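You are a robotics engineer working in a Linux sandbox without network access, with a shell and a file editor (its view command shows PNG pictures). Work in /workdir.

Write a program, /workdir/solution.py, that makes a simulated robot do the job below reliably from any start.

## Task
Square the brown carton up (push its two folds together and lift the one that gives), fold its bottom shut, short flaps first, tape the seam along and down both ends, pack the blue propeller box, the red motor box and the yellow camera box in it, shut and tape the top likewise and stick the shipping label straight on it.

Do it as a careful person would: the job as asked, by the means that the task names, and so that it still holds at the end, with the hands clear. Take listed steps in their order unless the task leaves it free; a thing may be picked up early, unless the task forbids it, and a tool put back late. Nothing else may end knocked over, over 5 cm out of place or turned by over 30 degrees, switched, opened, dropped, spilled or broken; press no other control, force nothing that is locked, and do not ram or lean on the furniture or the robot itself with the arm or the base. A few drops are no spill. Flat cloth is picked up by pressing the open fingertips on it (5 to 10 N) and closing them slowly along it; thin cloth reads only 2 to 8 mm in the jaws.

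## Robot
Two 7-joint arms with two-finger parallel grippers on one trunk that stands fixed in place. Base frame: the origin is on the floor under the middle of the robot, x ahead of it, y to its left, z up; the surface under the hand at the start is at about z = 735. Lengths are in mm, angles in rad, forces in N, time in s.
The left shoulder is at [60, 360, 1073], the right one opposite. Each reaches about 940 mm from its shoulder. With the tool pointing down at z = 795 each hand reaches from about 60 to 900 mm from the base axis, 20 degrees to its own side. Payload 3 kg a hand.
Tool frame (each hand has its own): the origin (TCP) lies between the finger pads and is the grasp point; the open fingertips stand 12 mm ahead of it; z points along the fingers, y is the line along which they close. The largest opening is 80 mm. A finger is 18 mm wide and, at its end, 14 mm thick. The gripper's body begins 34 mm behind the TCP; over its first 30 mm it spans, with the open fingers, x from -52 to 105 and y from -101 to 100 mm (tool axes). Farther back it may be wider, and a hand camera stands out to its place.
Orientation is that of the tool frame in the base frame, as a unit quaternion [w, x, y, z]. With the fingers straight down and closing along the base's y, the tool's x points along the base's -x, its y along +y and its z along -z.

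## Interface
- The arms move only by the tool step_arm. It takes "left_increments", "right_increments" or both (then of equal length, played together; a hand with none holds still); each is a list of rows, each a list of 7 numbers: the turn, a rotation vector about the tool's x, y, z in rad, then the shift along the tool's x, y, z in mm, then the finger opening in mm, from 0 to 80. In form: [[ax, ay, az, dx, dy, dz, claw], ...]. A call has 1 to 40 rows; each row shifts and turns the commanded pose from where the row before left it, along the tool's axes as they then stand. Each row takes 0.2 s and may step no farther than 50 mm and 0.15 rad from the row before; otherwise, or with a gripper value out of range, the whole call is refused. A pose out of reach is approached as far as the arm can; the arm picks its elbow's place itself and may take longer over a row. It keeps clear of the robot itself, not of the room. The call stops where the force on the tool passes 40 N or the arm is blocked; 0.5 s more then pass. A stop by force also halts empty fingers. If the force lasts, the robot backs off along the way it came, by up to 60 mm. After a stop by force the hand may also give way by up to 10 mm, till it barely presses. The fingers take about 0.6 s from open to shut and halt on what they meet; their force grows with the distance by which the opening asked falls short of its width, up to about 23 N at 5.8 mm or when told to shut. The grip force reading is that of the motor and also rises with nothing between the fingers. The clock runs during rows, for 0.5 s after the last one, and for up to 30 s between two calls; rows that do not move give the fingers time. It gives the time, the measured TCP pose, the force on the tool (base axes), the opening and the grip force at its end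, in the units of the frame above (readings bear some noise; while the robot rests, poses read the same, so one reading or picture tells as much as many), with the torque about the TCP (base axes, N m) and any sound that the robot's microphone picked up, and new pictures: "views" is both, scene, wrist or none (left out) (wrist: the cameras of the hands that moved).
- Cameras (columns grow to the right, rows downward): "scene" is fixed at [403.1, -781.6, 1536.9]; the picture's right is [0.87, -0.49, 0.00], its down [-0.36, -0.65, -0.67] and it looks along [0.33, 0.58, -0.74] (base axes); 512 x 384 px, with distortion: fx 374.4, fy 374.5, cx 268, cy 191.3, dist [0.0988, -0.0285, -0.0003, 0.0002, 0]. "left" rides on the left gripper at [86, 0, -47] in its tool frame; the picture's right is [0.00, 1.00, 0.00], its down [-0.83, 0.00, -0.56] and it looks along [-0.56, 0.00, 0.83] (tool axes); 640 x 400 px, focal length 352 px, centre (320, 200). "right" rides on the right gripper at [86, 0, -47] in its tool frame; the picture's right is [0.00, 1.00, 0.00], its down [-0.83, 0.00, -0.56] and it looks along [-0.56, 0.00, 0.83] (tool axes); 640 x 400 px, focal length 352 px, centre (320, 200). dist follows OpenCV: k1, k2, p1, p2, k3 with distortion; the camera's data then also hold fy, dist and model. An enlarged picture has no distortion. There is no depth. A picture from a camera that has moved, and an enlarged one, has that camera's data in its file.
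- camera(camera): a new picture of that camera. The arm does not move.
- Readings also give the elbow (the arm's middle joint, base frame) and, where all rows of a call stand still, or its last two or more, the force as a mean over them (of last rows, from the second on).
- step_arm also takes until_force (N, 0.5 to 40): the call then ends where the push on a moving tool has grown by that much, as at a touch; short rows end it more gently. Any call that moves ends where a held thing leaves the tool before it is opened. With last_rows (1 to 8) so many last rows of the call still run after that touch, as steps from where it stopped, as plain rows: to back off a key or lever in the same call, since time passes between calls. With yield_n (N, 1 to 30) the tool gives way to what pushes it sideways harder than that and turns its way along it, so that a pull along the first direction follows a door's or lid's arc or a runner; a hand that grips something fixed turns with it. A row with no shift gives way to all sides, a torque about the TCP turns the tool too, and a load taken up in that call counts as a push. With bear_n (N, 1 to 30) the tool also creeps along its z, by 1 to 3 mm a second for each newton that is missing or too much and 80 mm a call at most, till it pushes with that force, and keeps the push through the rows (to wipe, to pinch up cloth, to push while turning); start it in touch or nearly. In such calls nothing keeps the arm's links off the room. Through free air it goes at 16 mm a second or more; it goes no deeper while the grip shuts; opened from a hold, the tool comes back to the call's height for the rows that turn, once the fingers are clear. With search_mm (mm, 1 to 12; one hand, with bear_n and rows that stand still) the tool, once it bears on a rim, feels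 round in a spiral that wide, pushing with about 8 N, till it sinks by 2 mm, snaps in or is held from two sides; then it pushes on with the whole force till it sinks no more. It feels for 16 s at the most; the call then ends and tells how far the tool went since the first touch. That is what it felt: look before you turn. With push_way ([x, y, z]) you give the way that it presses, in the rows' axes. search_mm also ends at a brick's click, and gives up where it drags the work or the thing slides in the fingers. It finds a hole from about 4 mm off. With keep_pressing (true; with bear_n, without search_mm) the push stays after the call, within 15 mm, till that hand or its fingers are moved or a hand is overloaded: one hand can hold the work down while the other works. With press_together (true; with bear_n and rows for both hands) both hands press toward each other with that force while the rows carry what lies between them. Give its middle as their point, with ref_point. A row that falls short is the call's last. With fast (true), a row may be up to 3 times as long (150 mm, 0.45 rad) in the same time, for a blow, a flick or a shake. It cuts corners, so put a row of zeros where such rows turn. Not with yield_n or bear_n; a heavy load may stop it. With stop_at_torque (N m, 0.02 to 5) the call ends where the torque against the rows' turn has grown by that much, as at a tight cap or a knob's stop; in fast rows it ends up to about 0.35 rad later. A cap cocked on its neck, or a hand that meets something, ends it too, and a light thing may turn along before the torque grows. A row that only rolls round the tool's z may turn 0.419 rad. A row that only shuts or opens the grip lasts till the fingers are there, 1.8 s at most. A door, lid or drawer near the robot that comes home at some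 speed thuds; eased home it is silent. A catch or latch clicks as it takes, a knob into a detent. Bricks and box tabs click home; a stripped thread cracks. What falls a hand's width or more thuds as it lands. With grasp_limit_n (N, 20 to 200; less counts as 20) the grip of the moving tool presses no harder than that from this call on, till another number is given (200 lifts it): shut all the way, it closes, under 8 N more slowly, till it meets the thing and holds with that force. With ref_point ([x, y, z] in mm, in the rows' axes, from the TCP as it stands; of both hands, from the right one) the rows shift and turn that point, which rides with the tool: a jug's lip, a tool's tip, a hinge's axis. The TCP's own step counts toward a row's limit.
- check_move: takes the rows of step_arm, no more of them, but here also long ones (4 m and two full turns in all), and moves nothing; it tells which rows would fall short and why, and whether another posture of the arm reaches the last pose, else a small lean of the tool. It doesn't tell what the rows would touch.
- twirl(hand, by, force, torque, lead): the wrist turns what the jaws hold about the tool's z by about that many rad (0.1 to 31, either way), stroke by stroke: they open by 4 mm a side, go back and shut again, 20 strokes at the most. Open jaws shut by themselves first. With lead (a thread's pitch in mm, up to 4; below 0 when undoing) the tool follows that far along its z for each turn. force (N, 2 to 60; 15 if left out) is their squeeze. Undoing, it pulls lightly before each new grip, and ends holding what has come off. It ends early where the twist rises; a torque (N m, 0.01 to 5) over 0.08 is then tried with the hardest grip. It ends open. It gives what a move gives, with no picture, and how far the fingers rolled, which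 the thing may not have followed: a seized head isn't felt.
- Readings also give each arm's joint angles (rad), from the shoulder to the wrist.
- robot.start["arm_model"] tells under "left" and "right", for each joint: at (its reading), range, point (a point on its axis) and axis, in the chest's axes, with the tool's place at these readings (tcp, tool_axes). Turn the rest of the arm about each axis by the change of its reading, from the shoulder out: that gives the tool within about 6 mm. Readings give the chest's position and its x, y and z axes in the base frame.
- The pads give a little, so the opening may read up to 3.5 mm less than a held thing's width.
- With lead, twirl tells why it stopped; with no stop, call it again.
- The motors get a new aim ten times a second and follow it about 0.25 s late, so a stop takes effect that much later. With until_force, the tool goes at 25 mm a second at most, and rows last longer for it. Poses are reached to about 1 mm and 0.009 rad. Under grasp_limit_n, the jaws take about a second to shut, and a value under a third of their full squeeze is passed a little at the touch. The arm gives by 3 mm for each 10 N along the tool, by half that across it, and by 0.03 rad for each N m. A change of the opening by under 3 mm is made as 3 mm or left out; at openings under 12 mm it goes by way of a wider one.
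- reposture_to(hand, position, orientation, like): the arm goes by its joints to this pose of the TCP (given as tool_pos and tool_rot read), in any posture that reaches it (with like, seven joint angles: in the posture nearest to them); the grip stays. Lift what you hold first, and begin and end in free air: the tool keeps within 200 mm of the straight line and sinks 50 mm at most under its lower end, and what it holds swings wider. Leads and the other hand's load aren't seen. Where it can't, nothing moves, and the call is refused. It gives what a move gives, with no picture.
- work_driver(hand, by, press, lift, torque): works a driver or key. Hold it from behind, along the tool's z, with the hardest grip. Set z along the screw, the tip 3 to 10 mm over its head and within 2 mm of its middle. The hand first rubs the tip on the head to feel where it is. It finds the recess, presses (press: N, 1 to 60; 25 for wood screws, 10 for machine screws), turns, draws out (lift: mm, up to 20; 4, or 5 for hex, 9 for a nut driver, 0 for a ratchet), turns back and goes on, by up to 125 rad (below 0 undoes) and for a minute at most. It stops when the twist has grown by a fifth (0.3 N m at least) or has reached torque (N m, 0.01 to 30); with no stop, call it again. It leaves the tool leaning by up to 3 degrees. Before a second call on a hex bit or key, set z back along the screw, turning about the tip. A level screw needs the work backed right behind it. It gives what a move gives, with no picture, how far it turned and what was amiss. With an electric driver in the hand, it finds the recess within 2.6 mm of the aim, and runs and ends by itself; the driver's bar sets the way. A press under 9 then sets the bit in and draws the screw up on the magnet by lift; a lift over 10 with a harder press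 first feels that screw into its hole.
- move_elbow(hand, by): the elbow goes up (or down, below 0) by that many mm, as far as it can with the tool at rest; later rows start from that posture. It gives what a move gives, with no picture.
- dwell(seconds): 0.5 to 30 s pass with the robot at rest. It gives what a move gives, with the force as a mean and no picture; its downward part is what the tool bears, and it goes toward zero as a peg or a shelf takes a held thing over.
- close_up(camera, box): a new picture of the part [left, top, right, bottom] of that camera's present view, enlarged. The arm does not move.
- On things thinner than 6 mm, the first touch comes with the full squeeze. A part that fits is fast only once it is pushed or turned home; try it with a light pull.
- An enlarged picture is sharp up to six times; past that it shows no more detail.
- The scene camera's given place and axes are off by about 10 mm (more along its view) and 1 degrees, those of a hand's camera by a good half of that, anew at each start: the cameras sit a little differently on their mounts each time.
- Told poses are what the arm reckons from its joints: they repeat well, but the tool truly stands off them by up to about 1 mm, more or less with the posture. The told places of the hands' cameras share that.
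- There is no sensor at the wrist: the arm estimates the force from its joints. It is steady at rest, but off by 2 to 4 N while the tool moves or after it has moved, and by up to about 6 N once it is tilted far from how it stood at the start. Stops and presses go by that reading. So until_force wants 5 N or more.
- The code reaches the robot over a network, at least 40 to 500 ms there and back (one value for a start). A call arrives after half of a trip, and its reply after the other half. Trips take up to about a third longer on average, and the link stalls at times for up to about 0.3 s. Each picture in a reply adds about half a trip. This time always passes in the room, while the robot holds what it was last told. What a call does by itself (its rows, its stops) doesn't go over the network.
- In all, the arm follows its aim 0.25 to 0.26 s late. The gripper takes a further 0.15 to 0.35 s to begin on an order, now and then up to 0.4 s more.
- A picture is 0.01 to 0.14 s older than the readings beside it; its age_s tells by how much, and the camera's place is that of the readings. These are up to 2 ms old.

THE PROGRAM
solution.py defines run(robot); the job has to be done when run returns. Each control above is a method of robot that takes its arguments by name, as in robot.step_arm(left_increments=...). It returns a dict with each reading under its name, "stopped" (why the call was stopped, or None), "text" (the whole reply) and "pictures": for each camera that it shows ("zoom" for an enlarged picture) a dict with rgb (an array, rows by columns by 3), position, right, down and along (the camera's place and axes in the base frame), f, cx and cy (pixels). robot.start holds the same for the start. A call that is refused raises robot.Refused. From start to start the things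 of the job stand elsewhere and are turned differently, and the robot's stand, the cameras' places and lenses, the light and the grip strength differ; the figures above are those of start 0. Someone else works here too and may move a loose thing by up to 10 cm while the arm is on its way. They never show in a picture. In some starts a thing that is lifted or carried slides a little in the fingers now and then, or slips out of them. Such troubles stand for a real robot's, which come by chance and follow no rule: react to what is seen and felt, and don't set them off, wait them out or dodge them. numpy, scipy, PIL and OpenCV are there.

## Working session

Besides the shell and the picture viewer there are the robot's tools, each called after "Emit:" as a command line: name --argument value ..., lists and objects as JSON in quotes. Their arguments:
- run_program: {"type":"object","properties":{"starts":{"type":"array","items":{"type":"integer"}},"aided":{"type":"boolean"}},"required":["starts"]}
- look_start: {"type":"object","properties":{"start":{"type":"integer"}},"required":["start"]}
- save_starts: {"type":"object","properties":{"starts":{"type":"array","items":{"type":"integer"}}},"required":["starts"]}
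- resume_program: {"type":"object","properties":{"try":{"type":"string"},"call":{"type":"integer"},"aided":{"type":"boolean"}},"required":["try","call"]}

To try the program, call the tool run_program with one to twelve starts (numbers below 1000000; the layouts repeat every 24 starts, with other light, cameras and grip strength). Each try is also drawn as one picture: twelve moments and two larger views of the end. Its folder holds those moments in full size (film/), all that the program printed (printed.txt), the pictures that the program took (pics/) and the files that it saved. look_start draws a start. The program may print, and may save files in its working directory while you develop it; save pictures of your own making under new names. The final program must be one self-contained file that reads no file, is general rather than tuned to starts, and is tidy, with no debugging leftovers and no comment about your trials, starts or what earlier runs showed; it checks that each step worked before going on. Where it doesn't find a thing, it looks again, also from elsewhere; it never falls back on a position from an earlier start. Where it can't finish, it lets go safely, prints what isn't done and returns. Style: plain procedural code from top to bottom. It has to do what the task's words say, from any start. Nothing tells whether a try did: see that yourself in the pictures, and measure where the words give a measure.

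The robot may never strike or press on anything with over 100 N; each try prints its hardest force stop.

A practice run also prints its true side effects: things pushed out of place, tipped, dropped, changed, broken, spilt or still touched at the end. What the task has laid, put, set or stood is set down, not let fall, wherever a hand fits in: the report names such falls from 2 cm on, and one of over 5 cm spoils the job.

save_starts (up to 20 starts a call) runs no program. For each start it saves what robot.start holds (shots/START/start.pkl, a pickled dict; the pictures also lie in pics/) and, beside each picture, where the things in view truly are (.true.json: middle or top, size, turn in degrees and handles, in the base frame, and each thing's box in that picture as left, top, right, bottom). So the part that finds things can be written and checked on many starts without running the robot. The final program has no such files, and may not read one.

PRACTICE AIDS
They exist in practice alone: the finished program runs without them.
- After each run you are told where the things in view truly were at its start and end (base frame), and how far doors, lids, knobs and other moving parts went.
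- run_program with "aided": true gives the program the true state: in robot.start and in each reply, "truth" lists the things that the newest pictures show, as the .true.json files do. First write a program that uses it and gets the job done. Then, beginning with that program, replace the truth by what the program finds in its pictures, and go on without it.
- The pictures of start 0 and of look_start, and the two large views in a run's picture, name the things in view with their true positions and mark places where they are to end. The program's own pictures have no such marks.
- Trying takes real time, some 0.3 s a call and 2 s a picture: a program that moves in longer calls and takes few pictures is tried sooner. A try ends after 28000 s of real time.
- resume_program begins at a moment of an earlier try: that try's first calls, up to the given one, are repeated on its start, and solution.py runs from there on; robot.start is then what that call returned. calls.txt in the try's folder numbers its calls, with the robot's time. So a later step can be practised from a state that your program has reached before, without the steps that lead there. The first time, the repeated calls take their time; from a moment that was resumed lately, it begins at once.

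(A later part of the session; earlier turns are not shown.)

```bash
cd /workdir; cat src/4boxes.py src/5carton.py
```

```text
# ---------------------------------------------------------------- survey

def survey():
    """Calibrate the cameras, find everything and choose where to work."""
    views = [((vec(400, 150, 1190), rot(Y, -8) @ DOWN), (vec(400, -430, 1190), rot(Y, -8) @ DOWN)),
             ((vec(620, 260, 1080), rot(Z, -90) @ DOWN), (vec(620, -440, 1080), rot(Z, 90) @ DOWN)),
             ((vec(620, 100, 1000), rot(Z, 45) @ DOWN), (vec(620, -340, 1000), rot(Z, -45) @ DOWN))]
    pictures = {hand: [] for hand in HANDS}
    for left, right in views:
        travel(over=0, left=left, right=right)
        for hand in HANDS:
            pictures[hand].append(photograph(hand))
    S.clear = 900

    def first(hand, what, finder, y):
        for picture in pictures[hand]:
            found = finder(picture)
            if found is not None:
                return found
        return seek(hand, what, finder, around(vec(S.edge + 220, y, TABLE), 420))

    S.edge, S.end = find_table(pictures['left'][1], pictures['left'][0])
    S.carton = first('right', 'the carton', lambda p: find_carton(p, FLAT, vec(S.edge + 190, -170, 0), 150, 40), -250)
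    for _ in range(2):      # the second round finds more of the grain
        calibrate(pictures)
    S.edge, S.end = find_table(pictures['left'][1], pictures['left'][0])
    S.boxes = {colour: first('left', f'the {colour} box', lambda p: find_box(p, colour), 120) for colour in BOXES}
    S.label = first('left', 'the label', find_label, 120)
    S.gun = first('right', 'the tape gun', find_gun, -560)
    roll = placed(S.gun[None], vec(35, 10, 0)[None])[0, 0]
    S.lying = vec(S.edge + 85, max(-135, roll[1] + 378), 0)
    S.standing = taping_place()
    S.upright = vec(min(S.standing[0] - 6, max(S.edge + 85, 630)), -120, -24)
    S.parking = max(S.lying[1] + 215, S.standing[1] + 225)


# ---------------------------------------------------------------- handling the boxes

# How each box is held for packing: the hand's lean, and how far from the box's middle it grips.
HOLDS = {'blue': (14, 11), 'red': (10, -22), 'yellow': (22, 10)}


def hand_points(opening):
    """Points on the outside of the fingers, the gripper's body and its camera, in tool axes."""
    half = opening / 2
    points = [(x, s * y, z) for x in (-10, 10) for s in (-1, 1) for y, z in ((half, 12), (half + 14, 12), (half + 26, -8))]
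    points += [(x, y, z) for x in (-19, 19) for y in np.linspace(-102, 102, 9) for z in (-34, -100)]
    points += [(x, y, z) for x in (-52, 80, 115) for y in (-17, 17) for z in (-45, -85)]
    return np.array(points + [(50 * cos(a), 50 * sin(a), z) for a in range(0, 360, 45) for z in (-112, -160, -200)])


def gap(points, solids):
    """The least distance from points to solids, each a place, half a length, half a width and a top."""
    least = np.inf
    for place, length, breadth, top in solids:
        local = (points - vec(*place[:2], top)) @ rot(Z, place[2])
        outside = np.stack([np.abs(local[..., 0]) - length, np.abs(local[..., 1]) - breadth, local[..., 2]], -1)
        least = np.minimum(least, (np.linalg.norm(np.maximum(outside, 0), axis=-1) + np.minimum(outside.max(-1), 0)).min(-1))
    return least


def feeder():
    return vec(*placed(S.label[None], vec(14, 0, 0)[None])[0, 0, :2], S.label[2]), 73, 60, 812


def obstacles(but, packing):
    """What stands around a box: the feeder, the other boxes and, at packing time, the open carton."""
    solids = [feeder()] + [(place, size[0] / 2, size[1] / 2, TABLE + size[2])
                           for colour, (place, size) in S.boxes.items() if colour != but]
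    if S.erect or packing:
        carton = S.carton if S.erect else S.upright
        solids += [(carton, 125, 158, 900), (carton, 125, 88, 925)]
    return solids


def reach(hand, p, R):
    """How far the wrist is from the shoulder, measured level."""
    return np.linalg.norm((p - 207 * R[:, 2] - SHOULDER[hand])[:2])


def comfort(p, R, opening, solids):
    """How well the left hand fits among solids and reaches a pose; None if it does not."""
    room, far = gap(p + hand_points(opening) @ R.T, solids), reach('left', p, R)
    twist = wrap(lean_and_spin(R)[1] - bearing(p - SHOULDER['left']) + 45)
    if room > 4 and far < 775 and abs(twist) < 135:
        return min(room, 14) - abs(twist) / 20 - max(far - 740, 0) / 3


def best_grasp(colour, place, size, packing):
    """The roomiest way for the left hand to take a box, or None: a waypoint, and the tilt and offset of the hold."""
    ways = [HOLDS[colour]] if packing else [(tilt, share * (size[0] / 2 - 18))
                                            for tilt in (0, 10, -10, 20, -20) for share in (0, -.7, .7)]
    solids, opening, options = obstacles(colour, packing), min(size[1] + 20, 80), []
    for yaw in (place[2], place[2] + 180):
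        for tilt, offset in ways:
            for roll in (0, -6, 6, -12, 12):
                R = rot(Z, yaw) @ rot(X, roll) @ rot(Y, tilt) @ DOWN
                p = vec(*place[:2], TABLE + size[2] - 3) + rot(Z, yaw) @ X * offset
                score = comfort(p, R, opening, solids)
                if score is not None:
                    cost = abs(roll) + (abs(tilt) + abs(offset)) / 4 * (not packing)
                    options.append((score - cost, (p, R, opening), (tilt, offset)))
    return max(options, key=lambda option: option[0])[1:] if options else None


def held_at(place, z, hold):
    """The pose that brings the held box level to a place, its top at height z."""
    tilt, offset = hold
    return vec(*place[:2], z - 3) + rot(Z, place[2]) @ X * offset, rot(Z, place[2]) @ rot(Y, tilt) @ DOWN


def look_for_box(colour, here=False):
    """Look where the box was last, and then over the rest of the table."""
    last = vec(*S.boxes[colour][0][:2], TABLE)
    views = [viewpoint(last, 330), viewpoint(last, 430, -35), viewpoint(last, 430, 35)]
    views += [viewpoint(vec(S.edge + 130, y, TABLE), 460, spin) for y, spin in ((220, 0), (60, -90), (-80, -45))]
    S.boxes[colour] = seek('left', f'the {colour} box', lambda p: find_box(p, colour), views, here)


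def take_box(colour, packing):
    """Pick a box up with the left hand and tell how it is held; None if there is no way to take it so."""
    for attempt in range(6):
        place, size = S.boxes[colour]
        grasp = best_grasp(colour, place, size, packing)
        if grasp is None:
            return None
        travel(over=S.clear, left=shifted(grasp[0], Z * 50))
        look_for_box(colour, here=True)
        if np.linalg.norm(S.boxes[colour][0][:2] - place[:2]) > 15:
            continue
        grasp = best_grasp(colour, *S.boxes[colour], packing)
        if grasp is None:
            return None
        above = shifted(grasp[0], Z * 40)
        near = np.linalg.norm(above[0] - S.aim['left'][0]) < 25 and np.trace(above[1].T @ S.aim['left'][1]) > 2.95
        travel(over=0 if near else S.clear, left=above)
        if not go('left', grasp[0], step=12, until_force=12) and holds(grip('left', 0), colour):
            go('left', shifted(S.aim['left'], Z * 30), step=15)
            if holds(width('left'), colour):
                return grasp[1]
        let_go(colour)
    raise Trouble(f'the {colour} box could not be picked up')


def holds(opening, colour):
    return abs(opening + 1 - S.boxes[colour][1][1]) < 5


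def let_go(colour):
    grip('left', min(S.boxes[colour][1][1] + 14, 80))
    go('left', shifted(S.aim['left'], Z * 30), step=12)
    go('left', shifted(S.aim['left'], Z * 60))


def set_down(colour, spot, hold):
    """Stand the held box on the table and see where it has come to lie."""
    size = S.boxes[colour][1]
    goal = held_at(spot, TABLE + size[2], hold)
    travel(over=S.clear, left=shifted(goal, Z * 60))
    go('left', shifted(goal, Z * .5), step=8, until_force=12)
    S.boxes[colour] = (spot, size)
    let_go(colour)
    look_for_box(colour, here=True)


def find_fallen(colour):
    """Find a box again that has slipped out of the fingers."""
    S.boxes[colour] = (vec(*pose('left')[0][:2], 0), S.boxes[colour][1])
    grip('left', 80)
    look_for_box(colour)


def outline(place, size):
    points = grid(np.linspace(-.5, .5, 7) * size[0], np.linspace(-.5, .5, 3) * size[1], TABLE)
    return placed(place[None], points.reshape(-1, 3))[0]


def clear_of_the_work(place, size):
    return outline(place, size)[:, 1].min() > S.parking


def out_of_the_way(colour, place, size):
    return (S.erect or clear_of_the_work(place, size)) and best_grasp(colour, place, size, True) is not None


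def parking_spot(colour, hold):
    """A free place for the held box; if there is a choice, one from where it can be taken for packing."""
    place, size = S.boxes[colour]
    solids, spots = obstacles(colour, False), []
    for x in np.arange(S.edge + 35, S.edge + 300, 15):
        for y in np.arange(S.parking + 25, S.end - 30, 15):
            for yaw in (0, -90, 90, 180):
                spot = vec(x, y, yaw)
                points = outline(spot, size)
                room = min(gap(points, solids) - 30, points[:, 0].min() - S.edge - 12, S.end - 12 - points[:, 1].max())
                free = room > -20 and points[:, 0].min() > S.edge + 8 and points[:, 1].max() < S.end - 8
                score = comfort(*held_at(spot, TABLE + size[2], hold), size[1] + 14, solids) if free else None
                if score is not None and clear_of_the_work(spot, size):
                    distance = np.linalg.norm(vec(x, y) - place[:2])
                    spots.append((min(room, 20) + min(room, 0) + score / 2 + min(y, 260) / 8 - distance / 40, spot))
    spots = [spot for _, spot in sorted(spots, key=lambda s: -s[0])] + [place]
    return next((spot for spot in spots if out_of_the_way(colour, spot, size)), spots[0])


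def nudge(colour):
    """Press the shut fingertips on a box that the hand cannot get round, and draw it to where it can."""
    look_for_box(colour)
    (place, size), solids, options = S.boxes[colour], obstacles(colour, False), []
    top = vec(*place[:2], TABLE + size[2])
    outward = np.cross(Z, unit((top - SHOULDER['left']) * (1, 1, 0)))
    for way in [rot(Z, angle) @ X * length for angle in range(0, 360, 30) for length in (40, 70, 100)]:
        path = np.vstack([outline(place + way * share, size) for share in (.3, .6, 1)])
        if (gap(path, solids) > 3 and path[:, 0].min() > S.edge + 10 and path[:, 1].max() < S.end - 10
                and best_grasp(colour, place + way * .7, size, False)):
            for R in [rot(outward, -lean) @ rot(Z, spin) @ DOWN for spin in range(-180, 180, 15) for lean in (0, 12)]:
                p = touching(top - unit(way) * 6, Z, R)[0] - Z * 5
                scores = [comfort(p + way * share, R, 0, solids) for share in (0, .5, 1)]
                if None not in scores:
                    options.append((min(scores) + min(gap(path, solids), 15) - np.linalg.norm(way) / 10, (p, R, 0), way))
    if not options:
        raise Trouble(f'the {colour} box is out of reach')
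    _, pressing, way = max(options, key=lambda option: option[0])
    travel(over=S.clear, left=shifted(pressing, Z * 25))
    go('left', pressing, shifted(pressing, way), shifted(pressing, way + Z * 25), step=7)
    look_for_box(colour)


def put_aside(colour):
    """Move a box to where it is clear of the work and easy to take."""
    for attempt in range(7):
        if out_of_the_way(colour, *S.boxes[colour]):
            return
        try:
            hold = take_box(colour, False)
            if hold is None:
                nudge(colour)
                continue
            set_down(colour, parking_spot(colour, hold), hold)
            if clear_of_the_work(*S.boxes[colour]):
                return
        except Slipped:
            find_fallen(colour)
    raise Trouble(f'the {colour} box could not be put aside')


def clear_the_table():
    """Put the boxes aside, from the left on; one that is hemmed in waits for its neighbours to go."""
    rest('right')
    done = []
    while waiting := [c for c, box in S.boxes.items() if c not in done and not out_of_the_way(c, *box)]:
        done.append(max(waiting, key=lambda c: (best_grasp(c, *S.boxes[c], False) is not None, S.boxes[c][0][1])))
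        put_aside(done[-1])

# ---------------------------------------------------------------- squaring the carton

def look_at_flat(guess):
    middle = placed(guess[None], vec(0, -85, TABLE)[None])[0, 0]

    def finder(picture):
        place = find_carton(picture, FLAT, guess, 45, 20, least=.6)
        return find_carton(picture, FLAT, guess, 130, 35) if place is None else place

    S.carton = seek('right', 'the carton', finder, around(middle, 430))


def drag(goal, spot, spin=0):
    """Press the right hand's open fingertips on a spot of the carton and slide it toward a place."""
    def pressing(place, lift=0):
        return placed(place[None], spot[None])[0, 0] + Z * lift, rot(Z, place[2] + spin) @ DOWN, 80

    way = goal - S.carton
    way[:2] += unit(way[:2]) * 6
    travel(over=spot[2] + 66, right=pressing(S.carton, 21))
    go('right', pressing(S.carton), step=6)
    go('right', pressing(S.carton + way * vec(.35, .5, .15)), pressing(S.carton + way), step=12, turn=3)
    go('right', pressing(S.carton + way, 36), step=18)


def drag_carton():
    """Slide the flat carton to the front of the table, where both hands reach it."""
    travel(over=S.clear, left=REST['left'])
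    look_at_flat(S.carton)
    for attempt in range(6):
        way = S.lying - S.carton
        if np.linalg.norm(way[:2]) < 14 and abs(way[2]) < 4:
            return
        drag(S.lying, vec(0, -105, 754))
        look_at_flat(S.lying)
    raise Trouble('the flat carton could not be brought into reach')


def square_up():
    """Push the two folds together and swing the one that gives up; the right hand keeps the carton square."""
    fold, _, left = axes(S.carton)
    fold, Rc = fold + left * 120, rot(Z, S.carton[2])

    def stop(angle, squeeze):
        return fold + left * (max(9, 52 - 60 * cos(angle) / sin(angle)) - squeeze) + Z * 15, Rc @ frame(-Z, Y), 50

    def catch(angle, squeeze):
        R = Rc @ rot(X, 6) @ DOWN
        corner = fold + left * (squeeze - 240 - 170 * cos(angle)) + Z * (170 * sin(angle) + 7.7 * cos(angle) + 2)
        return corner - Z * 80 * sin(6) - R @ vec(0, -40, 12), R, 80

    travel(over=S.clear, left=shifted(stop(2, -12), Z * 20), right=shifted(catch(2, -12), Z * 20))
    move(left=[stop(2, -12)], right=[catch(2, -12)], step=5)
    stages = [(2, 15), (4, 15), (6, 14), (9, 10), (14, 6)] + [(angle, 5) for angle in (20, 30, 45, 53, 60, 70, 80, 90)]
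    for part in (stages[:1], stages[1:3], stages[3:6], stages[6:]):
        move(left=[stop(*stage) for stage in part], right=[catch(*stage) for stage in part], step=6)
    go('left', shifted(S.aim['left'], left * 25), shifted(S.aim['left'], left * 60 + Z * 150))
    S.carton = vec(*(fold - left * 125)[:2], S.carton[2])

    def stepping(foot, side, tilt, opening):
        R = Rc @ rot(X, tilt) @ DOWN
        return foot - R @ vec(0, side * (opening / 2 + 7), 12), R, opening

    # One fingertip stays pressed on the roof while the other steps toward its middle.
    foot = S.aim['right'][0] + S.aim['right'][1] @ vec(0, 47, 12) - Z * 2
    openings = range(80, 15, -8)
    go('right', stepping(foot, 1, -7, 80), *[stepping(foot, 1, -7, o) for o in [*openings, 16, 16]], turn=3)
    foot = foot - left * 30
    go('right', stepping(foot, -1, 7, 16), *[stepping(foot, -1, 7, o) for o in [*openings[::-1], 80, 80]],
       stepping(foot - Z * 6, -1, 0, 80), turn=3)


def true_up():
    """Look into the lying carton and slide its roof until the walls stand plumb."""
    middle, ahead, _ = axes(S.carton, 820)

    def finder(picture):
        roof = find_carton(picture, ROOF, S.carton, 35, 10)
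        return None if roof is None else (roof, find_rack(picture, roof))

    travel(over=S.clear, left=viewpoint(middle - ahead * 110 + Y * 190, 330, -20, 15))
    for attempt in range(3):
        roof, rack = seek('left', 'the squared carton', finder, around(middle - ahead * 90, 330, (-20, -35), 15), attempt > 0)
        left = axes(roof)[2]
        S.carton = roof - left * rack
        if abs(rack + 2) < 1.6:
            return
        go('right', shifted(S.aim['right'], -left * (rack + 2)), step=4)
    if abs(rack + 2) > 3:
        raise Trouble('the carton would not stand square')


def crease_bottom_short_flaps():
    """Fold the short flaps into the lying carton, so far that they spring back to a right angle."""
    middle, ahead, left = axes(S.carton, 795)
    level = pointing(S.carton[2], 0)

    def pushing(side, angle):
        """The hand slants round the far flap's tip at first, and toward the end wall at last."""
        slant = np.interp(angle, (-15, 60, 90, 165), (-15 * (side < 0), 0, 0, 20 * side))
        arm = np.interp(angle, (0, 60, 110, 170), (70, 56, 47, 42))
        normal = left * side * cos(angle) - ahead * sin(angle)
        point = middle - ahead * (47 + arm * cos(angle)) + left * side * (118 - arm * sin(angle))
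        return touching(point + 2 * normal, normal, rot(Z, slant) @ level)

    def outside(y):
        return middle - ahead * 160 + left * y, level

    near = vec(max(S.edge - 100, 390), S.carton[1] + 250, 940)
    travel(over=960, left=(near, rot(Z, -45) @ DOWN, 0))
    reposture((near, level), POSTURES['level'])
    go('left', outside(170))
    for side in (1, -1):
        start = pushing(side, -17)
        go('left', back_off(start, 34), start, step=25)
        if go('left', *[pushing(side, angle) for angle in np.linspace(0, 182, 16)], step=8, turn=4, until_force=24):
            raise Trouble('a short flap jammed')
        eased = shifted(pushing(side, 165), -ahead * 10)
        go('left', eased, shifted(eased, -ahead * 60), outside(side * 60), step=15)
        go('right', shifted(S.aim['right'], left * 5 if side > 0 else Z * 40 - left * 10), step=8)


def stand_bottom_up():
    """Pinch the upper long flap and swing the carton on end."""
    S.clear = 1000
    S.carton = seek('right', 'the squared carton', lambda p: find_carton(p, ROOF, S.carton),
                    around(vec(*S.carton[:2], 910), 330, (90, 60, 0)))
    rest('right')
    middle, ahead, _ = axes(S.carton, 821.5)
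    pinch, R = middle - ahead * 109 + Z * 87, pointing(S.carton[2], 0, -90)

    def carrying(share, lift):
        tip = 90 * min(share, 1)
        spin = (S.standing[2] + 90 - S.carton[2]) * share / 2
        Q = rot(Z, spin + S.carton[2]) @ rot(Y, tip) @ rot(Z, -S.carton[2])
        spot = S.carton[:2] + (S.standing[:2] - S.carton[:2]) * share / 2
        return vec(*spot, TABLE + 137 * sin(tip) + 87 * cos(tip) + lift) + Q @ (pinch - middle), Q @ R

    go('left', (pinch - ahead * 75, R, 50))
    go('left', (pinch, R), step=15)
    if not 1 < grip('left', 0) < 7:
        raise Trouble('the long flap was missed')
    go('left', *[carrying(share, 20) for share in np.linspace(0, 2, 13)], step=25)
    go('left', carrying(2, 0), step=5)
    grip('left', 30)
    go('left', shifted(S.aim['left'], Z * 60))
    S.carton, S.clear, S.erect = S.standing.copy(), SAFE, True


def look_at_carton(z, *models, here=False):
    """Find the standing carton with the right hand's camera; it looks like one of the models."""
    def finder(picture):
        place, share = max((fit(picture, shades(picture), edges, S.carton, 110, 25) for edges in models), key=lambda f: f[1])
        S.q = share
        return place if share > .45 else None

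    S.carton = seek('right', 'the carton', finder, around(vec(*S.carton[:2], z), 400, S.carton[2] + vec(90, 60, 0), 15), here)
```

```bash
cd /workdir; cat src/6seal.py src/7pack.py
```

```text
# ---------------------------------------------------------------- shutting and taping

SIDES = {'left': 1, 'right': -1}


def on_long_flap(hand, top, angle, arm, pitch, face=1):
    """Shut fingertips on the outer (or, with face -1, inner) face of the long flap on the hand's side."""
    middle, _, left = axes(S.carton, top - 2)
    out = left * SIDES[hand]
    normal = face * (out * cos(angle) + Z * sin(angle))
    point = middle + out * 86.5 + arm * (Z * cos(angle) - out * sin(angle)) + 2 * normal
    azimuth = min(S.carton[2], 12) - 90 if hand == 'left' else S.carton[2] + 90
    return touching(point, normal, pointing(azimuth, pitch))


def reach_across(goals, height, posture='across'):
    """Bring both hands from their own sides to their goals, with the left arm in a posture that suits."""
    middle, _, left = axes(S.carton, height)
    reposture((np.minimum(middle + left * 210, (660, 400, height)), *goals['left'][1:]), POSTURES[posture])
    travel(over=height - 60, **goals)


def fold_long_flaps(top, spread):
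    """Crease both long flaps from the sides, right down, so that they spring back no more than half way."""
    def arcs(*angles):
        return {hand: [on_long_flap(hand, top, angle, 58, 32) for angle in angles] for hand in HANDS}

    look_at_carton(top - 20, standing_edges(top, spread))
    reach_across({hand: back_off(path[0], 45) for hand, path in arcs(-spread - 12).items()}, top + 190)
    move(**arcs(-spread - 12), step=15)
    move(**arcs(*np.linspace(-spread, 85, 9)), step=10)
    move(**{hand: [shifted(path[0], -Z * 13)] for hand, path in arcs(85).items()}, step=4)
    move(**{hand: path + [back_off(path[-1], 70)] for hand, path in arcs(65, 40).items()}, step=15)


def hold_shut(top):
    """Press both long flaps shut near one end with the left hand's open fingers, and see where the seam lies."""
    def pressing(z, opening):
        middle, ahead, _ = axes(S.carton, top + z + 12)
        return middle - ahead * 85, rot(Z, S.carton[2]) @ DOWN, opening

    travel(over=top + 110, right=viewpoint(vec(*S.carton[:2], top - 20), 400, S.carton[2] + 90, 15))
    reposture(shifted(pressing(140, 80), axes(S.carton)[2] * 110), POSTURES['down'])
    for attempt in range(3):
        look_at_carton(top - 20, standing_edges(top, -42), shut_edges(top), here=True)
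        go('left', pressing(130, 80), pressing(80, 80))
        go('left', pressing(30, 80), pressing(22, 40), step=6)
        if not go('left', pressing(-9, 40), step=6, until_force=35) and pose('left')[0][2] < top + 16:
            return look_at_carton(top - 20, shut_edges(top), here=True)
        go('left', pressing(130, 40), step=20)
    raise Trouble('the long flaps would not go shut')


def on_gun(middle, u, w, opening=0):
    """The right hand's grip on the tape gun whose nose points along u and whose roll stands out along w.

    The hand leans back so far that the handle's end bears on it and the heavy nose cannot droop.
    """
    return middle - u * 40 - w * 17, rot(w, -18.5) @ frame(-np.cross(u, w), -u), opening


def rolling(point, ahead, tilt):
    """The grip that puts the gun's roller at a point, nose down and its handle tilted back from 'ahead'."""
    u, w = ahead * sin(tilt) - Z * cos(tilt), ahead * cos(tilt) + Z * sin(tilt)
    return on_gun(point - u * 141.5 + w * 50.5, u, w)


def at_gun_rest(opening=0):
    return on_gun(*axes(S.gun, 764), opening)


def look_for_gun(here=False):
    """Look where the gun was last, and then over the right of the table."""
    views = around(vec(*S.gun[:2], 780) - X * 40, 330, lean=12)
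    views += [viewpoint(vec(S.edge + 200, y, TABLE), 480, spin) for y, spin in ((-550, 0), (-350, 60), (-750, -45))]
    S.gun = seek('right', 'the tape gun', find_gun, views, here)


def take_gun():
    for attempt in range(4):
        look_for_gun()
        travel(over=900, right=shifted(at_gun_rest(80), Z * 75))
        if not confirm_gun(photograph('right')):
            continue
        S.gun_home = S.gun if S.gun_home is None else S.gun_home
        go('right', shifted(at_gun_rest(60), Z * 40))
        if not go('right', at_gun_rest(60), step=12, until_force=12) and 18 < grip('right', 0) < 26:
            go('right', shifted(at_gun_rest(), Z * 40), step=12)
            return
        grip('right', 60)
        go('right', shifted(S.aim['right'], Z * 100))
    raise Trouble('the tape gun could not be picked up')


def put_gun_back():
    S.gun = S.gun_home
    place = at_gun_rest()
    go('right', shifted(place, Z * 170), shifted(place, Z * 20))
    go('right', shifted(place, Z), step=6)
    grip('right', 60)
    go('right', shifted(S.aim['right'], Z * 130))


def steadying(place, top):
    """The left hand's open fingertips on the shut carton, beside the seam and clear of the gun at the near end."""
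    middle, ahead, left = axes(place, top)
    return *touching(middle + ahead * 30 + left * 34, Z, rot(Z, place[2] - 90) @ rot(Y, -14) @ DOWN)[:2], 80


def tape_seam(top):
    """Roll tape up the far end, along the seam and down the near end, and cut it."""
    middle, ahead, left = axes(S.carton, top)

    def roller(x, z, tilt, y=0):
        nose = ahead * sin(tilt) - Z * cos(tilt)
        return rolling(middle + ahead * x + left * y + Z * z + nose * deeper, ahead, tilt)

    end, deeper = 123.3, 0
    far, near = (-53, -60) if top == BOTTOM else (-48, -49)     # how far down the ends the roller goes
    go('right', shifted(S.aim['right'], Z * 130), roller(60, 60, 30, -230), roller(end - 30, 40, 8, -60),
       roller(end + 30, 22, 8), roller(end + 30, far, 8), step=30, turn=6)
    go('right', roller(end + 14, far, 8), step=10)
    go('right', roller(end - 5, far, 8), roller(end - 5, far, 8), step=4)
    go('right', roller(end - 9, -25, 8), roller(end - 10, -5, 8), step=4)
    go('right', roller(end - 10, 8, 8), roller(end - 10, 19, 8), roller(end - 24, 19, 8), roller(end - 24, 7, 8), step=4)
    for _ in range(2):      # the arm gives by 6.5 mm when the roller presses as it should
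        deeper += 6.5 - (pose('right')[0] - S.aim['right'][0])[2]
        go('right', roller(end - 24, 7, 8), step=4)
    go('right', roller(end - 55, 7, 8), step=6)
    holder = steadying(S.carton, top)
    go('left', shifted(S.aim['left'], Z * 18), shifted(S.aim['left'], Z * 35 - ahead * 20 + left * 40),
       shifted(S.aim['left'], Z * 50 + left * 230), step=25)
    go('right', roller(40, 6, 12), roller(-13, 6, 25), roller(-63, 6, 40), roller(20 - end, 5, 50), roller(10 - end, 5, 55), step=8)
    travel(over=top + 70, left=shifted(holder, Z * 15))
    go('left', shifted(holder, -Z * 10), step=5)
    go('right', roller(-end - 10, 5, 60), roller(-end - 14, 0, 70), roller(-end - 14, -8, 85), step=5, turn=4)
    go('right', roller(-end + 1, -8, 85), roller(-end + 1, -8, 85), step=4)
    go('right', roller(-end + 1, near, 85), step=5)
    go('right', roller(-end - 4, near, 60), roller(-end - 4, near, 38), step=10, turn=4)
    move(right=[roller(-end - 30, near, 44), roller(-end - 35, 40, 35), roller(-60, 60, 30, -250)],
         left=[shifted(holder, -Z * 10), shifted(holder, Z * 30 + left * 60), shifted(holder, Z * 90 + left * 200)], step=25)


def taping_place():
    """Where the carton will stand: on the table, clear of its neighbours and within reach of both hands."""
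    needs = [grid(np.linspace(-125, 125, 11), vec(-95, 100), TABLE), grid(vec(125, 160), vec(-35, 0, 35), TABLE),
             grid(np.linspace(-102, 102, 7), vec(130, 170, 210), TABLE), grid(vec(-45, 45), vec(250, 300, 350), TABLE)]
    points = np.vstack([need.reshape(-1, 3) for need in needs])     # the carton, the gun's nose and the left hand

    def margins(place):
        middle, ahead, _ = axes(place, BOTTOM)
        p, R, _ = rolling(middle - ahead * 137, ahead, 80)
        return vec(place[0] - S.edge - 100, S.edge + 200 - place[0], place[1] - S.gun[1] - 290,
                   gap(placed(place[None], points)[0], [feeder()]) - 10,
                   np.linalg.norm(p - 207 * R[:, 2] - SHOULDER['right']) - 265,
                   800 - reach('right', *rolling(middle + ahead * 160, ahead, 8)[:2]),
                   770 - reach('left', *steadying(place, BOTTOM)[:2]))

    places = np.stack(np.meshgrid(np.arange(580, 700, 6.), np.arange(-210, -80, 10.), np.arange(0, 29, 4.)), -1)
    return min(places.reshape(-1, 3),
               key=lambda place: np.exp(-margins(place) / 8).sum() + abs(place[2]) / 100 + abs(place[1] + 130) / 300)


def shows_tape(picture, origin, along, across, stretch):
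    """Whether the middle of a face differs in colour from its sides all along a stretch."""
    points = origin + np.arange(*stretch, 6)[:, None, None] * along + vec(-40, -11, 11, 40)[:, None] * across
    colours = sample(cv2.GaussianBlur(shades(picture), (0, 0), 1.2), project(picture, points))
    contrast = np.linalg.norm(colours[:, 1:3].mean(1) - colours[:, ::3].mean(1), axis=1)
    S.qq.append(np.sort(contrast)[:2].round(2))
    return np.sum(contrast < .07) < 2


def is_taped(top):
    """Look at the seam and at both ends."""
    S.qq = []
    travel(over=top + 130, left=REST['left'], right=viewpoint(vec(*S.carton[:2], top - 20), 400, S.carton[2] + 90, 15))
    look_at_carton(top - 20, standing_edges(top, -42), shut_edges(top), here=True)
    middle, ahead, left = axes(S.carton, top)
    taped = shows_tape(photograph('right'), middle, ahead, left, (-114, 115))
    for end, spin, lean in ((1, 180, 18), (-1, 0, 0)):
        R = rot(Z, S.carton[2] + spin) @ rot(Y, lean) @ DOWN
        travel(over=top + 110, right=(middle + ahead * end * 225 + Z * 130 - R @ vec(86, 0, -47), R, 80))
        taped &= shows_tape(photograph('right'), middle + ahead * end * 123, -Z, left, (9, 52))
    return taped


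def lose_gun():
    """Open the hand that the gun has slipped from; the gun lies somewhere below it."""
    S.gun = vec(*(pose('right')[0] - pose('right')[1] @ X * 40)[:2], S.gun[2])
    grip('right', 80)


def tape(top):
    """Hold the long flaps shut and tape them, until the tape is seen to lie as it should."""
    for attempt in range(5):
        hold_shut(top)
        try:
            take_gun()
            tape_seam(top)
            put_gun_back()
        except Slipped:
            lose_gun()
        if is_taped(top):
            return tidy_gun()
    raise Trouble('the tape did not take')


def tidy_gun():
    """See that the gun lies where it was found."""
    for attempt in range(4):
        look_for_gun()
        if np.linalg.norm(S.gun[:2] - S.gun_home[:2]) < 25 and abs(wrap(S.gun[2] - S.gun_home[2])) < 15:
            return
        try:
            take_gun()
            put_gun_back()
        except Slipped:
            lose_gun()
    raise Trouble('the tape gun could not be put back')


# ---------------------------------------------------------------- turning over and packing

def turn_over():
    """Take the carton between both hands by its long walls and turn it end over end."""
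    def holding(turn, place, z, clearance):
        middle, _, left = axes(place, z)
        ways = {}
        for hand, side in SIDES.items():
            R = rot(left, turn - 180) @ pointing(place[2] - 90 * side, -14 * cos(turn))
            ways[hand] = middle + left * side * (88.3 + clearance + 9 * abs(left @ R @ X)) - R @ Z * 12, R, 80
        return ways

    def through(*stops, **options):
        move(**{hand: [holding(*stop)[hand] for stop in stops] for hand in HANDS}, **options)

    start, goal = S.carton, S.standing
    travel(over=1040, right=holding(180, start, 1040, 60)['right'])
    go('right', *[holding(turn, start, 1040, 60)['right'] for turn in range(150, -1, -30)])
    reach_across(holding(0, start, 1020, 45), 1080, 'across, rolled')
    through((0, start, 851, 30), (0, start, 851, 10))
    through((0, start, 851, -6), step=4)
    if (force('left') - force('right')) @ axes(start)[2] < 10:
        raise Trouble('the carton is not between the hands')
    through((0, start, 915, -6), step=15)
    through(*[(turn, start + (goal - start) * turn / 180, 915, -6) for turn in range(15, 181, 15)], turn=6)
    through((180, goal, 822, -6), step=18)
    through((180, goal, 807, -6), (180, goal, 807, 8), step=4)
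    through((180, goal, 830, 40), (180, goal, 960, 60))
    S.carton, S.clear = goal.copy(), 985


def slide(goal, spread):
    """Take the upright carton by its right long flap, which is spread by this angle, and slide it to a place."""
    def pinching(place, arm, opening):
        middle, ahead, left = axes(place, TOP - 1)
        R = rot(ahead, spread) @ rot(Z, place[2]) @ DOWN
        return middle - left * 86.5 - R @ Z * arm, R, opening

    start = S.carton
    travel(over=990, right=pinching(start, 120, 50))
    go('right', pinching(start, 66, 50), step=15)
    if not 1 < grip('right', 0) < 7:
        raise Trouble('the long flap was missed')
    go('right', *[pinching(start + (goal - start) * share, 66, 0) for share in np.linspace(0, 1, 7)], step=15, turn=5)
    grip('right', 40)
    go('right', pinching(goal, 125, 40))
    S.carton = goal.copy()


def spread_long_flaps():
    """Bend the long top flaps outward, so that a hand fits in between them."""
    def arcs(*angles):
        return {hand: [on_long_flap(hand, TOP, angle, 68, 45, -1) for angle in angles] for hand in HANDS}

    reach_across({hand: shifted(path[0], Z * 60) for hand, path in arcs(24).items()}, 1030)
    move(**arcs(24, 12, 0, -15, -30, -45, -60, -75, -88, -97), step=10)
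    move(**{hand: path + [shifted(path[-1], Z * 70)] for hand, path in arcs(-70, -50, -30).items()}, step=15)
    rest('right')
    reposture((vec(*(axes(S.carton)[0] + axes(S.carton)[2] * 220)[:2], 1040), DOWN, 80), POSTURES['down'])


# How far to the left of the seam each box goes. The blue one lies across the floor and the others lie on it,
# so that all of them are clear of the short flaps' sweep.
PACKING = {'blue': 0, 'red': 40, 'yellow': -36}


def shows_inside(picture, colour, z):
    """Whether a box's colour shows within the carton's walls."""
    points = placed(S.carton[None], grid(np.arange(-110, 110, 3.), np.arange(-80, 80, 3.), z).reshape(-1, 3))[0]
    pixels = project(picture, points)
    seen = sample(colour_mask(picture, colour), pixels) * in_view(picture, pixels)
    S.q = seen.sum() * 9
    return seen.sum() * 9 > 400


def lower_in(colour, hold, top):
    """Set the held box down in the carton, its top at this height; False if something is in its way."""
    middle, _, left = axes(S.carton)
    goal = held_at(vec(*(middle + left * PACKING[colour])[:2], S.carton[2] + 90), top, hold)
    travel(over=S.clear, left=(vec(*goal[0][:2], 965), goal[1]))
    blocked = go('left', shifted(goal, -Z), step=8, until_force=12) and pose('left')[0][2] > goal[0][2] + 12
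    if not blocked:
        let_go(colour)
    go('left', (vec(*goal[0][:2], S.clear), goal[1]), step=25)
    return not blocked


def pack(colour, floor):
    """Put a box into the carton, on top of what reaches up to this floor, and tell how high it stands."""
    for attempt in range(6):
        put_aside(colour)
        try:
            hold = take_box(colour, True)
            top = floor + S.boxes[colour][1][2]
            if hold is None:
                continue
            look_at_carton(TOP, OPEN)
            rest('right')
            if not lower_in(colour, hold, top):
                set_down(colour, S.boxes[colour][0], hold)
                continue
        except Slipped:
            top = floor + BOXES[colour][2]
        travel(over=S.clear, left=viewpoint(vec(*S.carton[:2], TOP), 250, S.carton[2] - 45, 15))
        if shows_inside(photograph('left'), colour, floor + 30):
            del S.boxes[colour]
            return top
        look_for_box(colour)
    raise Trouble(f'the {colour} box could not be packed')


def pack_boxes():
    floor = pack('blue', 738.5)
    pack('red', floor)
    pack('yellow', floor)


def crease_top_short_flaps():
    """Fold both short flaps in, and pinch them against the end walls so that they spring back to a right angle."""
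    middle, ahead, _ = axes(S.carton, 847)

    def hands(*stops):
        """Each stop is how far out the hands stand, the height of the fingertips and their opening."""
        return {hand: [(middle - ahead * side * out + Z * z, rot(Z, S.carton[2] - 90 * side) @ rot(Y, 8) @ DOWN, opening)
                       for out, z, opening in stops] for hand, side in SIDES.items()}

    travel(over=960, **{hand: path[0] for hand, path in hands((157, 110, 0)).items()})
    move(**hands((157, 62, 0)), step=20)
    move(**hands((135, 62, 0), (130, 59, 20), (128, 52, 43), (126, 42, 60), (125.5, 30, 74), (125.5, 16, 80), (125.5, 3, 80)), step=4)
    move(**hands((125.5, -34, 80)), step=8)
    for out, opening in ((122, 60), (119, 40), (117, 26), (116.5, 14)):
        with suppress(Slipped):
            move(**hands(*[(out, -34, opening)] * 3))
    move(**hands((117, -34, 40), (120, -34, 70), (122, -34, 70), (125, 10, 70), (135, 50, 70), (140, 110, 70)), step=15)
```

```bash
cd /workdir; cat src/8label.py src/9run.py src/dev.py; cat build.sh sum.sh f.sh sub.py
```

```text
# ---------------------------------------------------------------- labelling

def label_pinch():
    """The left hand, edgewise, with the label's free end between its fingers."""
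    middle, ahead, _ = axes(S.label, 828)
    return middle - ahead * 48.5, pointing(S.label[2], 40, -90), 40


def look_for_label():
    S.label = seek('left', 'the label', find_label, around(vec(*S.label[:2], 810), 330, (0, -35, -70), 15))


def make_way_for_label():
    """Slide the carton aside if it stands where the hand has to be to take the label."""
    p, R, opening = label_pinch()
    hand = np.vstack([p - axes(S.label)[1] * back + hand_points(opening) @ R.T for back in (0, 18, 36)])

    def room(place):
        points = outline(place, (250, 180))
        return min(gap(hand, [(place, 125, 90, TOP)]), gap(points, [feeder(), (S.gun, 155, 65, 793)]))

    for attempt in range(4):
        look_at_carton(TOP - 20, shut_edges(TOP))
        if gap(hand, [(S.carton, 125, 90, TOP)]) > 12:
            return
        places = np.stack(np.meshgrid(np.arange(S.edge + 95, 700, 10), np.arange(-330, -60, 10), np.arange(-8, 25, 8)), -1)
        goal = max(places.reshape(-1, 3), key=lambda place: min(room(place), 30) - np.linalg.norm(place - S.carton) / 20)
        rest('left')
        drag(goal, vec(0, 0, TOP + 3), 90)
        S.carton = goal
    raise Trouble('the carton could not be moved away from the label')


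def take_label():
    """Pinch the label's free end and peel the label off its feeder."""
    pinch, ahead = label_pinch(), axes(S.label)[1]
    reposture(shifted(pinch, Z * 190 - ahead * 100), POSTURES['edgewise'])
    go('left', shifted(pinch, Z * 60 - ahead * 36), shifted(pinch, -ahead * 36), step=20)
    go('left', pinch, step=8)
    grip('left', 0)
    go('left', shifted(S.aim['left'], Z * 104 - ahead * 39), step=6)


def lay_label():
    """Trail the label's far end onto the left long flap, lower the rest, draw the fingers out and press it down."""
    middle, ahead, left = axes(S.carton, TOP)

    def trailing(x, z, pitch, opening=0):
        return middle + left * 45 + ahead * x + Z * z, pointing(S.carton[2], pitch, -90), opening

    reposture(trailing(-11, 180, 40), POSTURES['edgewise'])
    holder = touching(middle - left * 65 + ahead * 60, Z, pointing(S.carton[2] + 84, 45))
    travel(over=TOP + 80, right=shifted(holder, Z * 20))
    go('right', shifted(holder, -Z * 7), step=6)
    go('left', trailing(-11, 90, 40), step=20)
    go('left', trailing(-13, 75, 42), trailing(-22, 55, 48), trailing(-32, 35, 58), trailing(-38, 27, 65), step=6)
    grip('left', 24)
    go('left', trailing(-80, 27, 65, 24), step=5)
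    go('left', trailing(-85, 70, 70, 24), trailing(19, 60, 90, 43), step=15)
    for x in (19, -9):
        go('left', trailing(x, 24, 90, 43), step=15)
        go('left', trailing(x, 6, 90, 43), trailing(x, 6, 90, 43), trailing(x, 24, 90, 43), step=6)
    move(left=[trailing(-9, 130, 90, 43)], right=[shifted(holder, Z * 60 - left * 60)], step=25)


def label_slant():
    """By how much the label on the carton is turned from the seam, or None if there is no label on it."""
    travel(over=TOP + 130, left=REST['left'], right=viewpoint(vec(*S.carton[:2], TOP - 20), 400, S.carton[2] + 90, 15))
    look_at_carton(TOP - 20, shut_edges(TOP), here=True)
    middle, _, left = axes(S.carton)
    picture = photograph('right')
    place, share = fit(picture, shades(picture), rectangle(-57, 57, -38, 38, TOP), vec(*(middle + left * 45)[:2], S.carton[2]), 45, 25)
    S.q = [share]
    return wrap(place[2] - S.carton[2]) if share > .6 else None


def stick_label():
    rest('right')
    for attempt in range(3):
        look_for_label()
        make_way_for_label()
        rest('right')
        try:
            take_label()
            lay_label()
        except Slipped:
            grip('left', 40)
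        slant = label_slant()
        if slant is not None:
            if abs(slant) > 6:
                raise Trouble('the label sits askew')
            return
    raise Trouble('the label did not come onto the carton')


# ---------------------------------------------------------------- the job

def square_carton():
    drag_carton()
    square_up()
    true_up()


def fold_bottom():
    crease_bottom_short_flaps()
    stand_bottom_up()
    fold_long_flaps(BOTTOM, 0)


def tape_bottom():
    tape(BOTTOM)


def open_top():
    turn_over()
    look_at_carton(TOP, standing_edges(TOP, 0, True))
    slide(S.upright, 0)
    look_at_carton(TOP, standing_edges(TOP, 0, True))
    spread_long_flaps()


def fold_top():
    look_at_carton(TOP, OPEN)
    crease_top_short_flaps()
    travel(over=960, left=REST['left'])
    look_at_carton(TOP, standing_edges(TOP, SPREAD))
    slide(S.standing, SPREAD)
    fold_long_flaps(TOP, SPREAD)


def tape_top():
    tape(TOP)


def hands_clear():
    rest(*HANDS)


STEPS = {'finding the things': survey, 'clearing room for the work': clear_the_table,
         'squaring the carton up': square_carton, 'folding the bottom shut': fold_bottom, 'taping the bottom': tape_bottom,
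         'turning the carton over': open_top, 'packing the boxes': pack_boxes, 'folding the top shut': fold_top,
         'taping the top': tape_top, 'sticking the label on': stick_label, 'taking the hands away': hands_clear}


def run(robot):
    begin(robot)
    for k, step in enumerate(STEPS.values()):
        try:
            step()
        except (Trouble, robot.Refused) as trouble:
            print(f'Stopped, because {trouble}. Not done: ' + ', '.join(list(STEPS)[k:]) + '.')
            return

# ================================================================ DEV ONLY
import pickle, os, time
from PIL import Image
np.set_printoptions(suppress=True,precision=2,linewidth=200)
D=SimpleNamespace(n=0,k=0,T={},pics=[],verbose=True,tag='')
def log(*a):
    with open('log.txt','a') as f: print(*a,file=f)
def I(v): return '('+','.join('%d'%round(float(x)) for x in v)+')'
def truth(r,show=True):
    for t in r.get('truth') or []: D.T[t['name']]=t
    Q={t['name'].replace('brown carton','').strip():t for t in r.get('truth') or []}
    s=' '.join('%s=%.0f'%(''.join(w[0] for w in n.split()[:-1])+n.split()[-1][0].upper(),t['now']) for n,t in sorted(Q.items()) if 'now' in t and abs(t['now'])>1.5 and n not in('back wall','right wall'))
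    c=Q.get('')
    g=Q.get('red tape gun')
    if g and g['centre'][2]>770:
        p,R=pose('right'); s+=' gun'+I((np.array(g['centre'])-p)@R)+' t%.0f'%(g['tilt']-np.degrees(np.arccos(-R[2,2])))
    s+=''.join(' '+n for n in Q if 'tape' in n and n!='red tape gun')
    w=([I([*c['centre'],c['yaw'],c['tilt']])] if c else [])+s.split(); old=getattr(D,'w',set())
    if show and Q: log('    T',*[x for x in w if x not in old]); D.w=set(w)
class Spy:
    def __init__(s,r): s.r=r; s.start=r.start; s.Refused=r.Refused
    def __getattr__(s,name):
        f=getattr(s.r,name)
        def call(**kw):
            r=f(**kw); D.n+=1
            if name=='camera':
                r['pictures'][kw['camera']]['opening']=S.now.get(kw['camera']+'_grip_width',0)
                truth(r,False); D.pics.append((D.n,kw['camera'],r['pictures'][kw['camera']],r.get('truth')))
            elif 'left_tool_pos' in r and D.verbose:
                o='#%d'%D.n
                for h in HANDS:
                    if h+'_increments' in kw or kw.get('hand')==h:
                        p=np.array(r[h+'_tool_pos']); q=np.array(r[h+'_joint angles']); lo,hi=np.array(RANGE).T; m=np.minimum(q-lo,hi-q)
                        o+=' %s%s e%s F%s g%.0f'%(h[0],I(p),I(p-S.aim[h][0]),I(r[h+'_contact_force']),r[h+'_grip_width'])+(' M%.2f gf%.0f'%(np.array(r[h+'_torque'])@pose(h)[1][:,2],r[h+'_grip_force']) if 19<r[h+'_grip_width']<33 and h=='right' else '')+(' j%d!%.2f'%(m.argmin()+1,m.min()) if m.min()<.15 else '')+(' '+str(q.round(1)).replace(' ',',').replace(',,',',') if getattr(D,'q','')==h else '')
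                x=[l for l in r['text'].split('\n') if not l.startswith(('left','right','time','chest','stopped','stops so')) and l]
                log(o,(r['stopped'] or '')[:90],' '.join(x)[:150])
            return r
        return call
RANGE=[[-2.86234, 2.86234], [-1.72788, 1.72788], [-2.86234, 2.86234], [0.10472, 3.03687], [-2.86234, 2.86234], [-0.57596, 3.12414], [-3.64774, 2.07694]]
def snap(P=None,size=250,cam='scene'):
    D.k+=1; name='s%02d'%D.k; R=S.robot.r
    if P is None: r=R.camera(camera=cam); pic=r['pictures'][cam]
    else:
        if not hasattr(D,'scene'):
            D.scene=R.start.get('pictures',{}).get('scene')
            if D.scene is None: D.scene=R.camera(camera=cam)['pictures'][cam]; D.n+=1
        pic=D.scene; d=np.array(P)-pic['position']; z=d@pic['along']; u=pic['cx']+pic['f']*(d@pic['right'])/z; v=pic['cy']+pic['f']*(d@pic['down'])/z
        hh=size*pic['f']/z; H,W=pic['rgb'].shape[:2]
        r=R.close_up(camera=cam,box=[int(max(0,u-hh*W/H)),int(max(0,v-hh)),int(min(W,u+hh*W/H)),int(min(H,v+hh))]); pic=r['pictures']['zoom']
    D.n+=1; Image.fromarray(pic['rgb']).save(name+'.png'); log('   snap',name); truth(r); return pic
def tr(): truth(S.robot.r.camera(camera='scene')); D.n+=1
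def thing(n):
    t=D.T.get(n); log('    ',n,t and {k:v for k,v in t.items() if k in('centre','yaw','tilt')}); return t
def joints(): log('    q',*[np.round(S.now[h+'_joint angles'],2) for h in HANDS])
def mark(name):
    log('== %s call %d t=%.0f'%(name,D.n,S.now['time_s']))
    pickle.dump(({k:v for k,v in vars(S).items() if k not in('robot','now')},D.n,D.T,getattr(D,'scene',None)),open('mark_%s.pkl'%name,'wb'))
def restore(path):
    st,D.n,D.T,sc=pickle.load(open(path,'rb')); vars(S).update(st)
    if sc is not None: D.scene=sc
def dump(): pickle.dump((D.pics,{k:v for k,v in vars(S).items() if k not in('robot','now')}),open('pics.pkl','wb'))
def check():
    T=D.T
    def e(p,t,dy=0,per=360): return np.round(vec(p[0]-t['centre'][0],p[1]-t['centre'][1],wrap(p[2]-t['yaw']-dy,per)),1)
    o=['edge',round(S.edge),'end',S.end]
    for c,nm in(('blue','blue propeller box'),('red','red motor box'),('yellow','yellow camera box')):
        if nm in T and c in S.boxes: o+=[c,I(S.boxes[c][0]),e(S.boxes[c][0],T[nm],0,180)]
    if 'shipping label' in T: o+=['label',e(S.label,T['shipping label'],90)]
    if 'red tape gun' in T: o+=['gun',I(S.gun),e(S.gun,T['red tape gun'])]
    log(*o)
def ctruth():
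    T=D.T; a,b=T.get('brown carton'),T.get('brown carton back wall')
    log('   carton est',np.round(S.carton,1),'q%.2f'%np.mean(S.q),'true front',a and (a['centre'],a['yaw']),'back',b and b['centre'])
def stages(robot,names,start=None):
    begin(Spy(robot))
    if start: restore(start)
    try:
        for n in names:
            (globals()[n] if isinstance(n,str) else n)()
            if isinstance(n,str):
                if D.verbose: tr()
                ctruth(); mark(n)
                if n in('survey','clear_the_table'): check()
    except Exception as e:
        import traceback; log('FAIL',repr(e),[(f.name,f.lineno) for f in traceback.extract_tb(e.__traceback__)][1:]); joints(); snap()
    dump()
def tracing(fn):
    """run fn with every multi-waypoint go split up and traced"""
    global go
    old=go
    def g(hand,*ws,**o):
        for w in ws:
            r=old(hand,w,**o); tr()
            if r: break
        return r
    go=g
    try: fn()
    finally: go=old
def sn(): snap(vec(*S.carton[:2],860),260)
def after(fn):
    """run fn with the truth logged after every move"""
    global move
    old=move
    def g(*a,**o):
        r=old(*a,**o); tr(); return r
    move=g
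    try: fn()
    finally: move=old
def ends(top):
    """montage of the carton's far end, top and near end, rectified"""
    m,a,l=axes(S.carton,top); v=D.verbose; D.verbose=False; out=[]
    def rect(pic,o,ex,ey,w,h):
        g=o+np.arange(-w,w,.7)[None,:,None]*ex+np.arange(-h,h,.7)[:,None,None]*ey
        return sample(pic['rgb'],project(pic,g))
    travel(over=top+140,left=REST['left'],right=(m+a*195-l*150+Z*110,rot(Z,S.carton[2]+130)@rot(Y,-12)@DOWN,80))
    p=photograph('right'); out.append(rect(p,m+a*123.3-Z*35,l,-Z,70,50)); out.append(rect(p,m+a*60,l,a,70,70))
    travel(over=top+140,right=(m-a*135-l*60+Z*150,rot(Z,S.carton[2]+20)@rot(Y,-12)@DOWN,80))
    q=photograph('right'); out.append(rect(q,m-a*60,l,a,70,70)); out.append(rect(q,m-a*123.3-Z*35,-l,-Z,70,50))
    H=max(o.shape[0] for o in out); D.k+=1
    Image.fromarray(np.hstack([np.pad(o,((0,H-o.shape[0]),(0,4),(0,0))) for o in out])).save('s%02d.png'%D.k); D.verbose=v
def state(path):
    def f():
        aim,claw=S.aim,S.claw; vars(S).update(pickle.load(open(path+'/pics.pkl','rb'))[1]); S.aim=aim
    return f
def whole(robot,first=0,last=99,start=None): stages(robot,[f.__name__ for f in STEPS.values()][first:last],start)
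_look=look_at_carton
def look_at_carton(*a,**k):
    n=len(D.pics); _look(*a,**k); T={t['name']:t for t in D.pics[-1][3] or []}; f,b=T.get('brown carton'),T.get('brown carton back wall')
    log('   look q%.2f n%d'%(S.q,len(D.pics)-n),I(S.carton),'err '+I(S.carton-vec(*np.add(f['centre'],b['centre'])[:2]/2,S.carton[2]+wrap(f['yaw']-S.carton[2],180))) if f and b else '')
_cg=confirm_gun
def confirm_gun(p):
    r=_cg(p); log('   confirm',r,'%.2f'%S.q); return r
def lab():
    r=S.robot.r.camera(camera='left'); D.n+=1; t={x['name']:x for x in r['truth']}.get('shipping label')
    if not t:
        r=S.robot.r.camera(camera='scene'); D.n+=1; t={x['name']:x for x in r['truth']}.get('shipping label')
    m,a,l=axes(S.carton,TOP)
    log('      label',t and (I((vec(*t['centre'])-m)@rot(Z,S.carton[2])),round(wrap(t['yaw']+90-S.carton[2])),t['tilt'],t['size'],t['foot_top_z'],'hand',I((vec(*t['centre'])-pose('left')[0])@pose('left')[1])))
def flat_label(fn=None):
    global TOP,go
    TOP=749; S.carton=vec(*placed(S.carton[None],vec(0,-170,0)[None])[0,0,:2],S.carton[2]); S.clear=950
    rest('right'); look_for_label(); lab()
    take_label(); lab()
    old=go
    def g(hand,*ws,**o):
        for w in ws:
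            old(hand,w,**o)
            if hand=='left': lab()
    go=g
    lay_label(); go=old; lab(); snap(vec(*S.carton[:2],800),200)
#!/bin/bash
# build.sh [devrun.py]: final = src/[1-9]*.py ; dev = final + dev.py + run override on stdin
cd /workdir; cat src/[1-9]*.py > solution.py
if [ "$1" = dev ]; then cat src/dev.py - >> solution.py; fi
python3 -m py_compile solution.py
#!/bin/bash
# sum.sh NNN [lines]: stage marks and failure tail of every try of a run
for R in runs/$1_*; do echo "### $R $(grep '^==' $R/log.txt | awk '{printf "%s:%s ",substr($2,1,9),$4}') $(cat $R/printed.txt|tail -2)"
grep -h "thud\|left the tool" $R/log.txt | cut -c1-200
if grep -q FAIL $R/log.txt; then grep -B${2:-4} -A1 FAIL $R/log.txt | sed 's/  */ /g' | cut -c1-260; fi; done; date
f () 
{ 
    awk -v a=$2 -v b=$3 '/^#/{n=substr($1,2)+0} n>=a&&n<=b' runs/$1/log.txt | sed 's/  */ /g' | cut -c1-${4:-150}
}
def sub(f,*pairs):
    f='/workdir/src/'+f; s=open(f).read()
    for a,b in pairs:
        assert s.count(a)==1,(f,a,s.count(a)); s=s.replace(a,b)
    open(f,'w').write(s)
def redef(f,name,new):
    import re
    f='/workdir/src/'+f; s=open(f).read()
    m=re.search(r'^def %s\(.*?(?=^\S|\Z)'%name,s.replace('\n)','\n '),re.S|re.M); assert m,name
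    tail=m.group(0)[len(m.group(0).rstrip('\n')):]
    open(f,'w').write(s[:m.start()]+new.strip('\n')+(tail if new.strip() else '')+s[m.end():])
```

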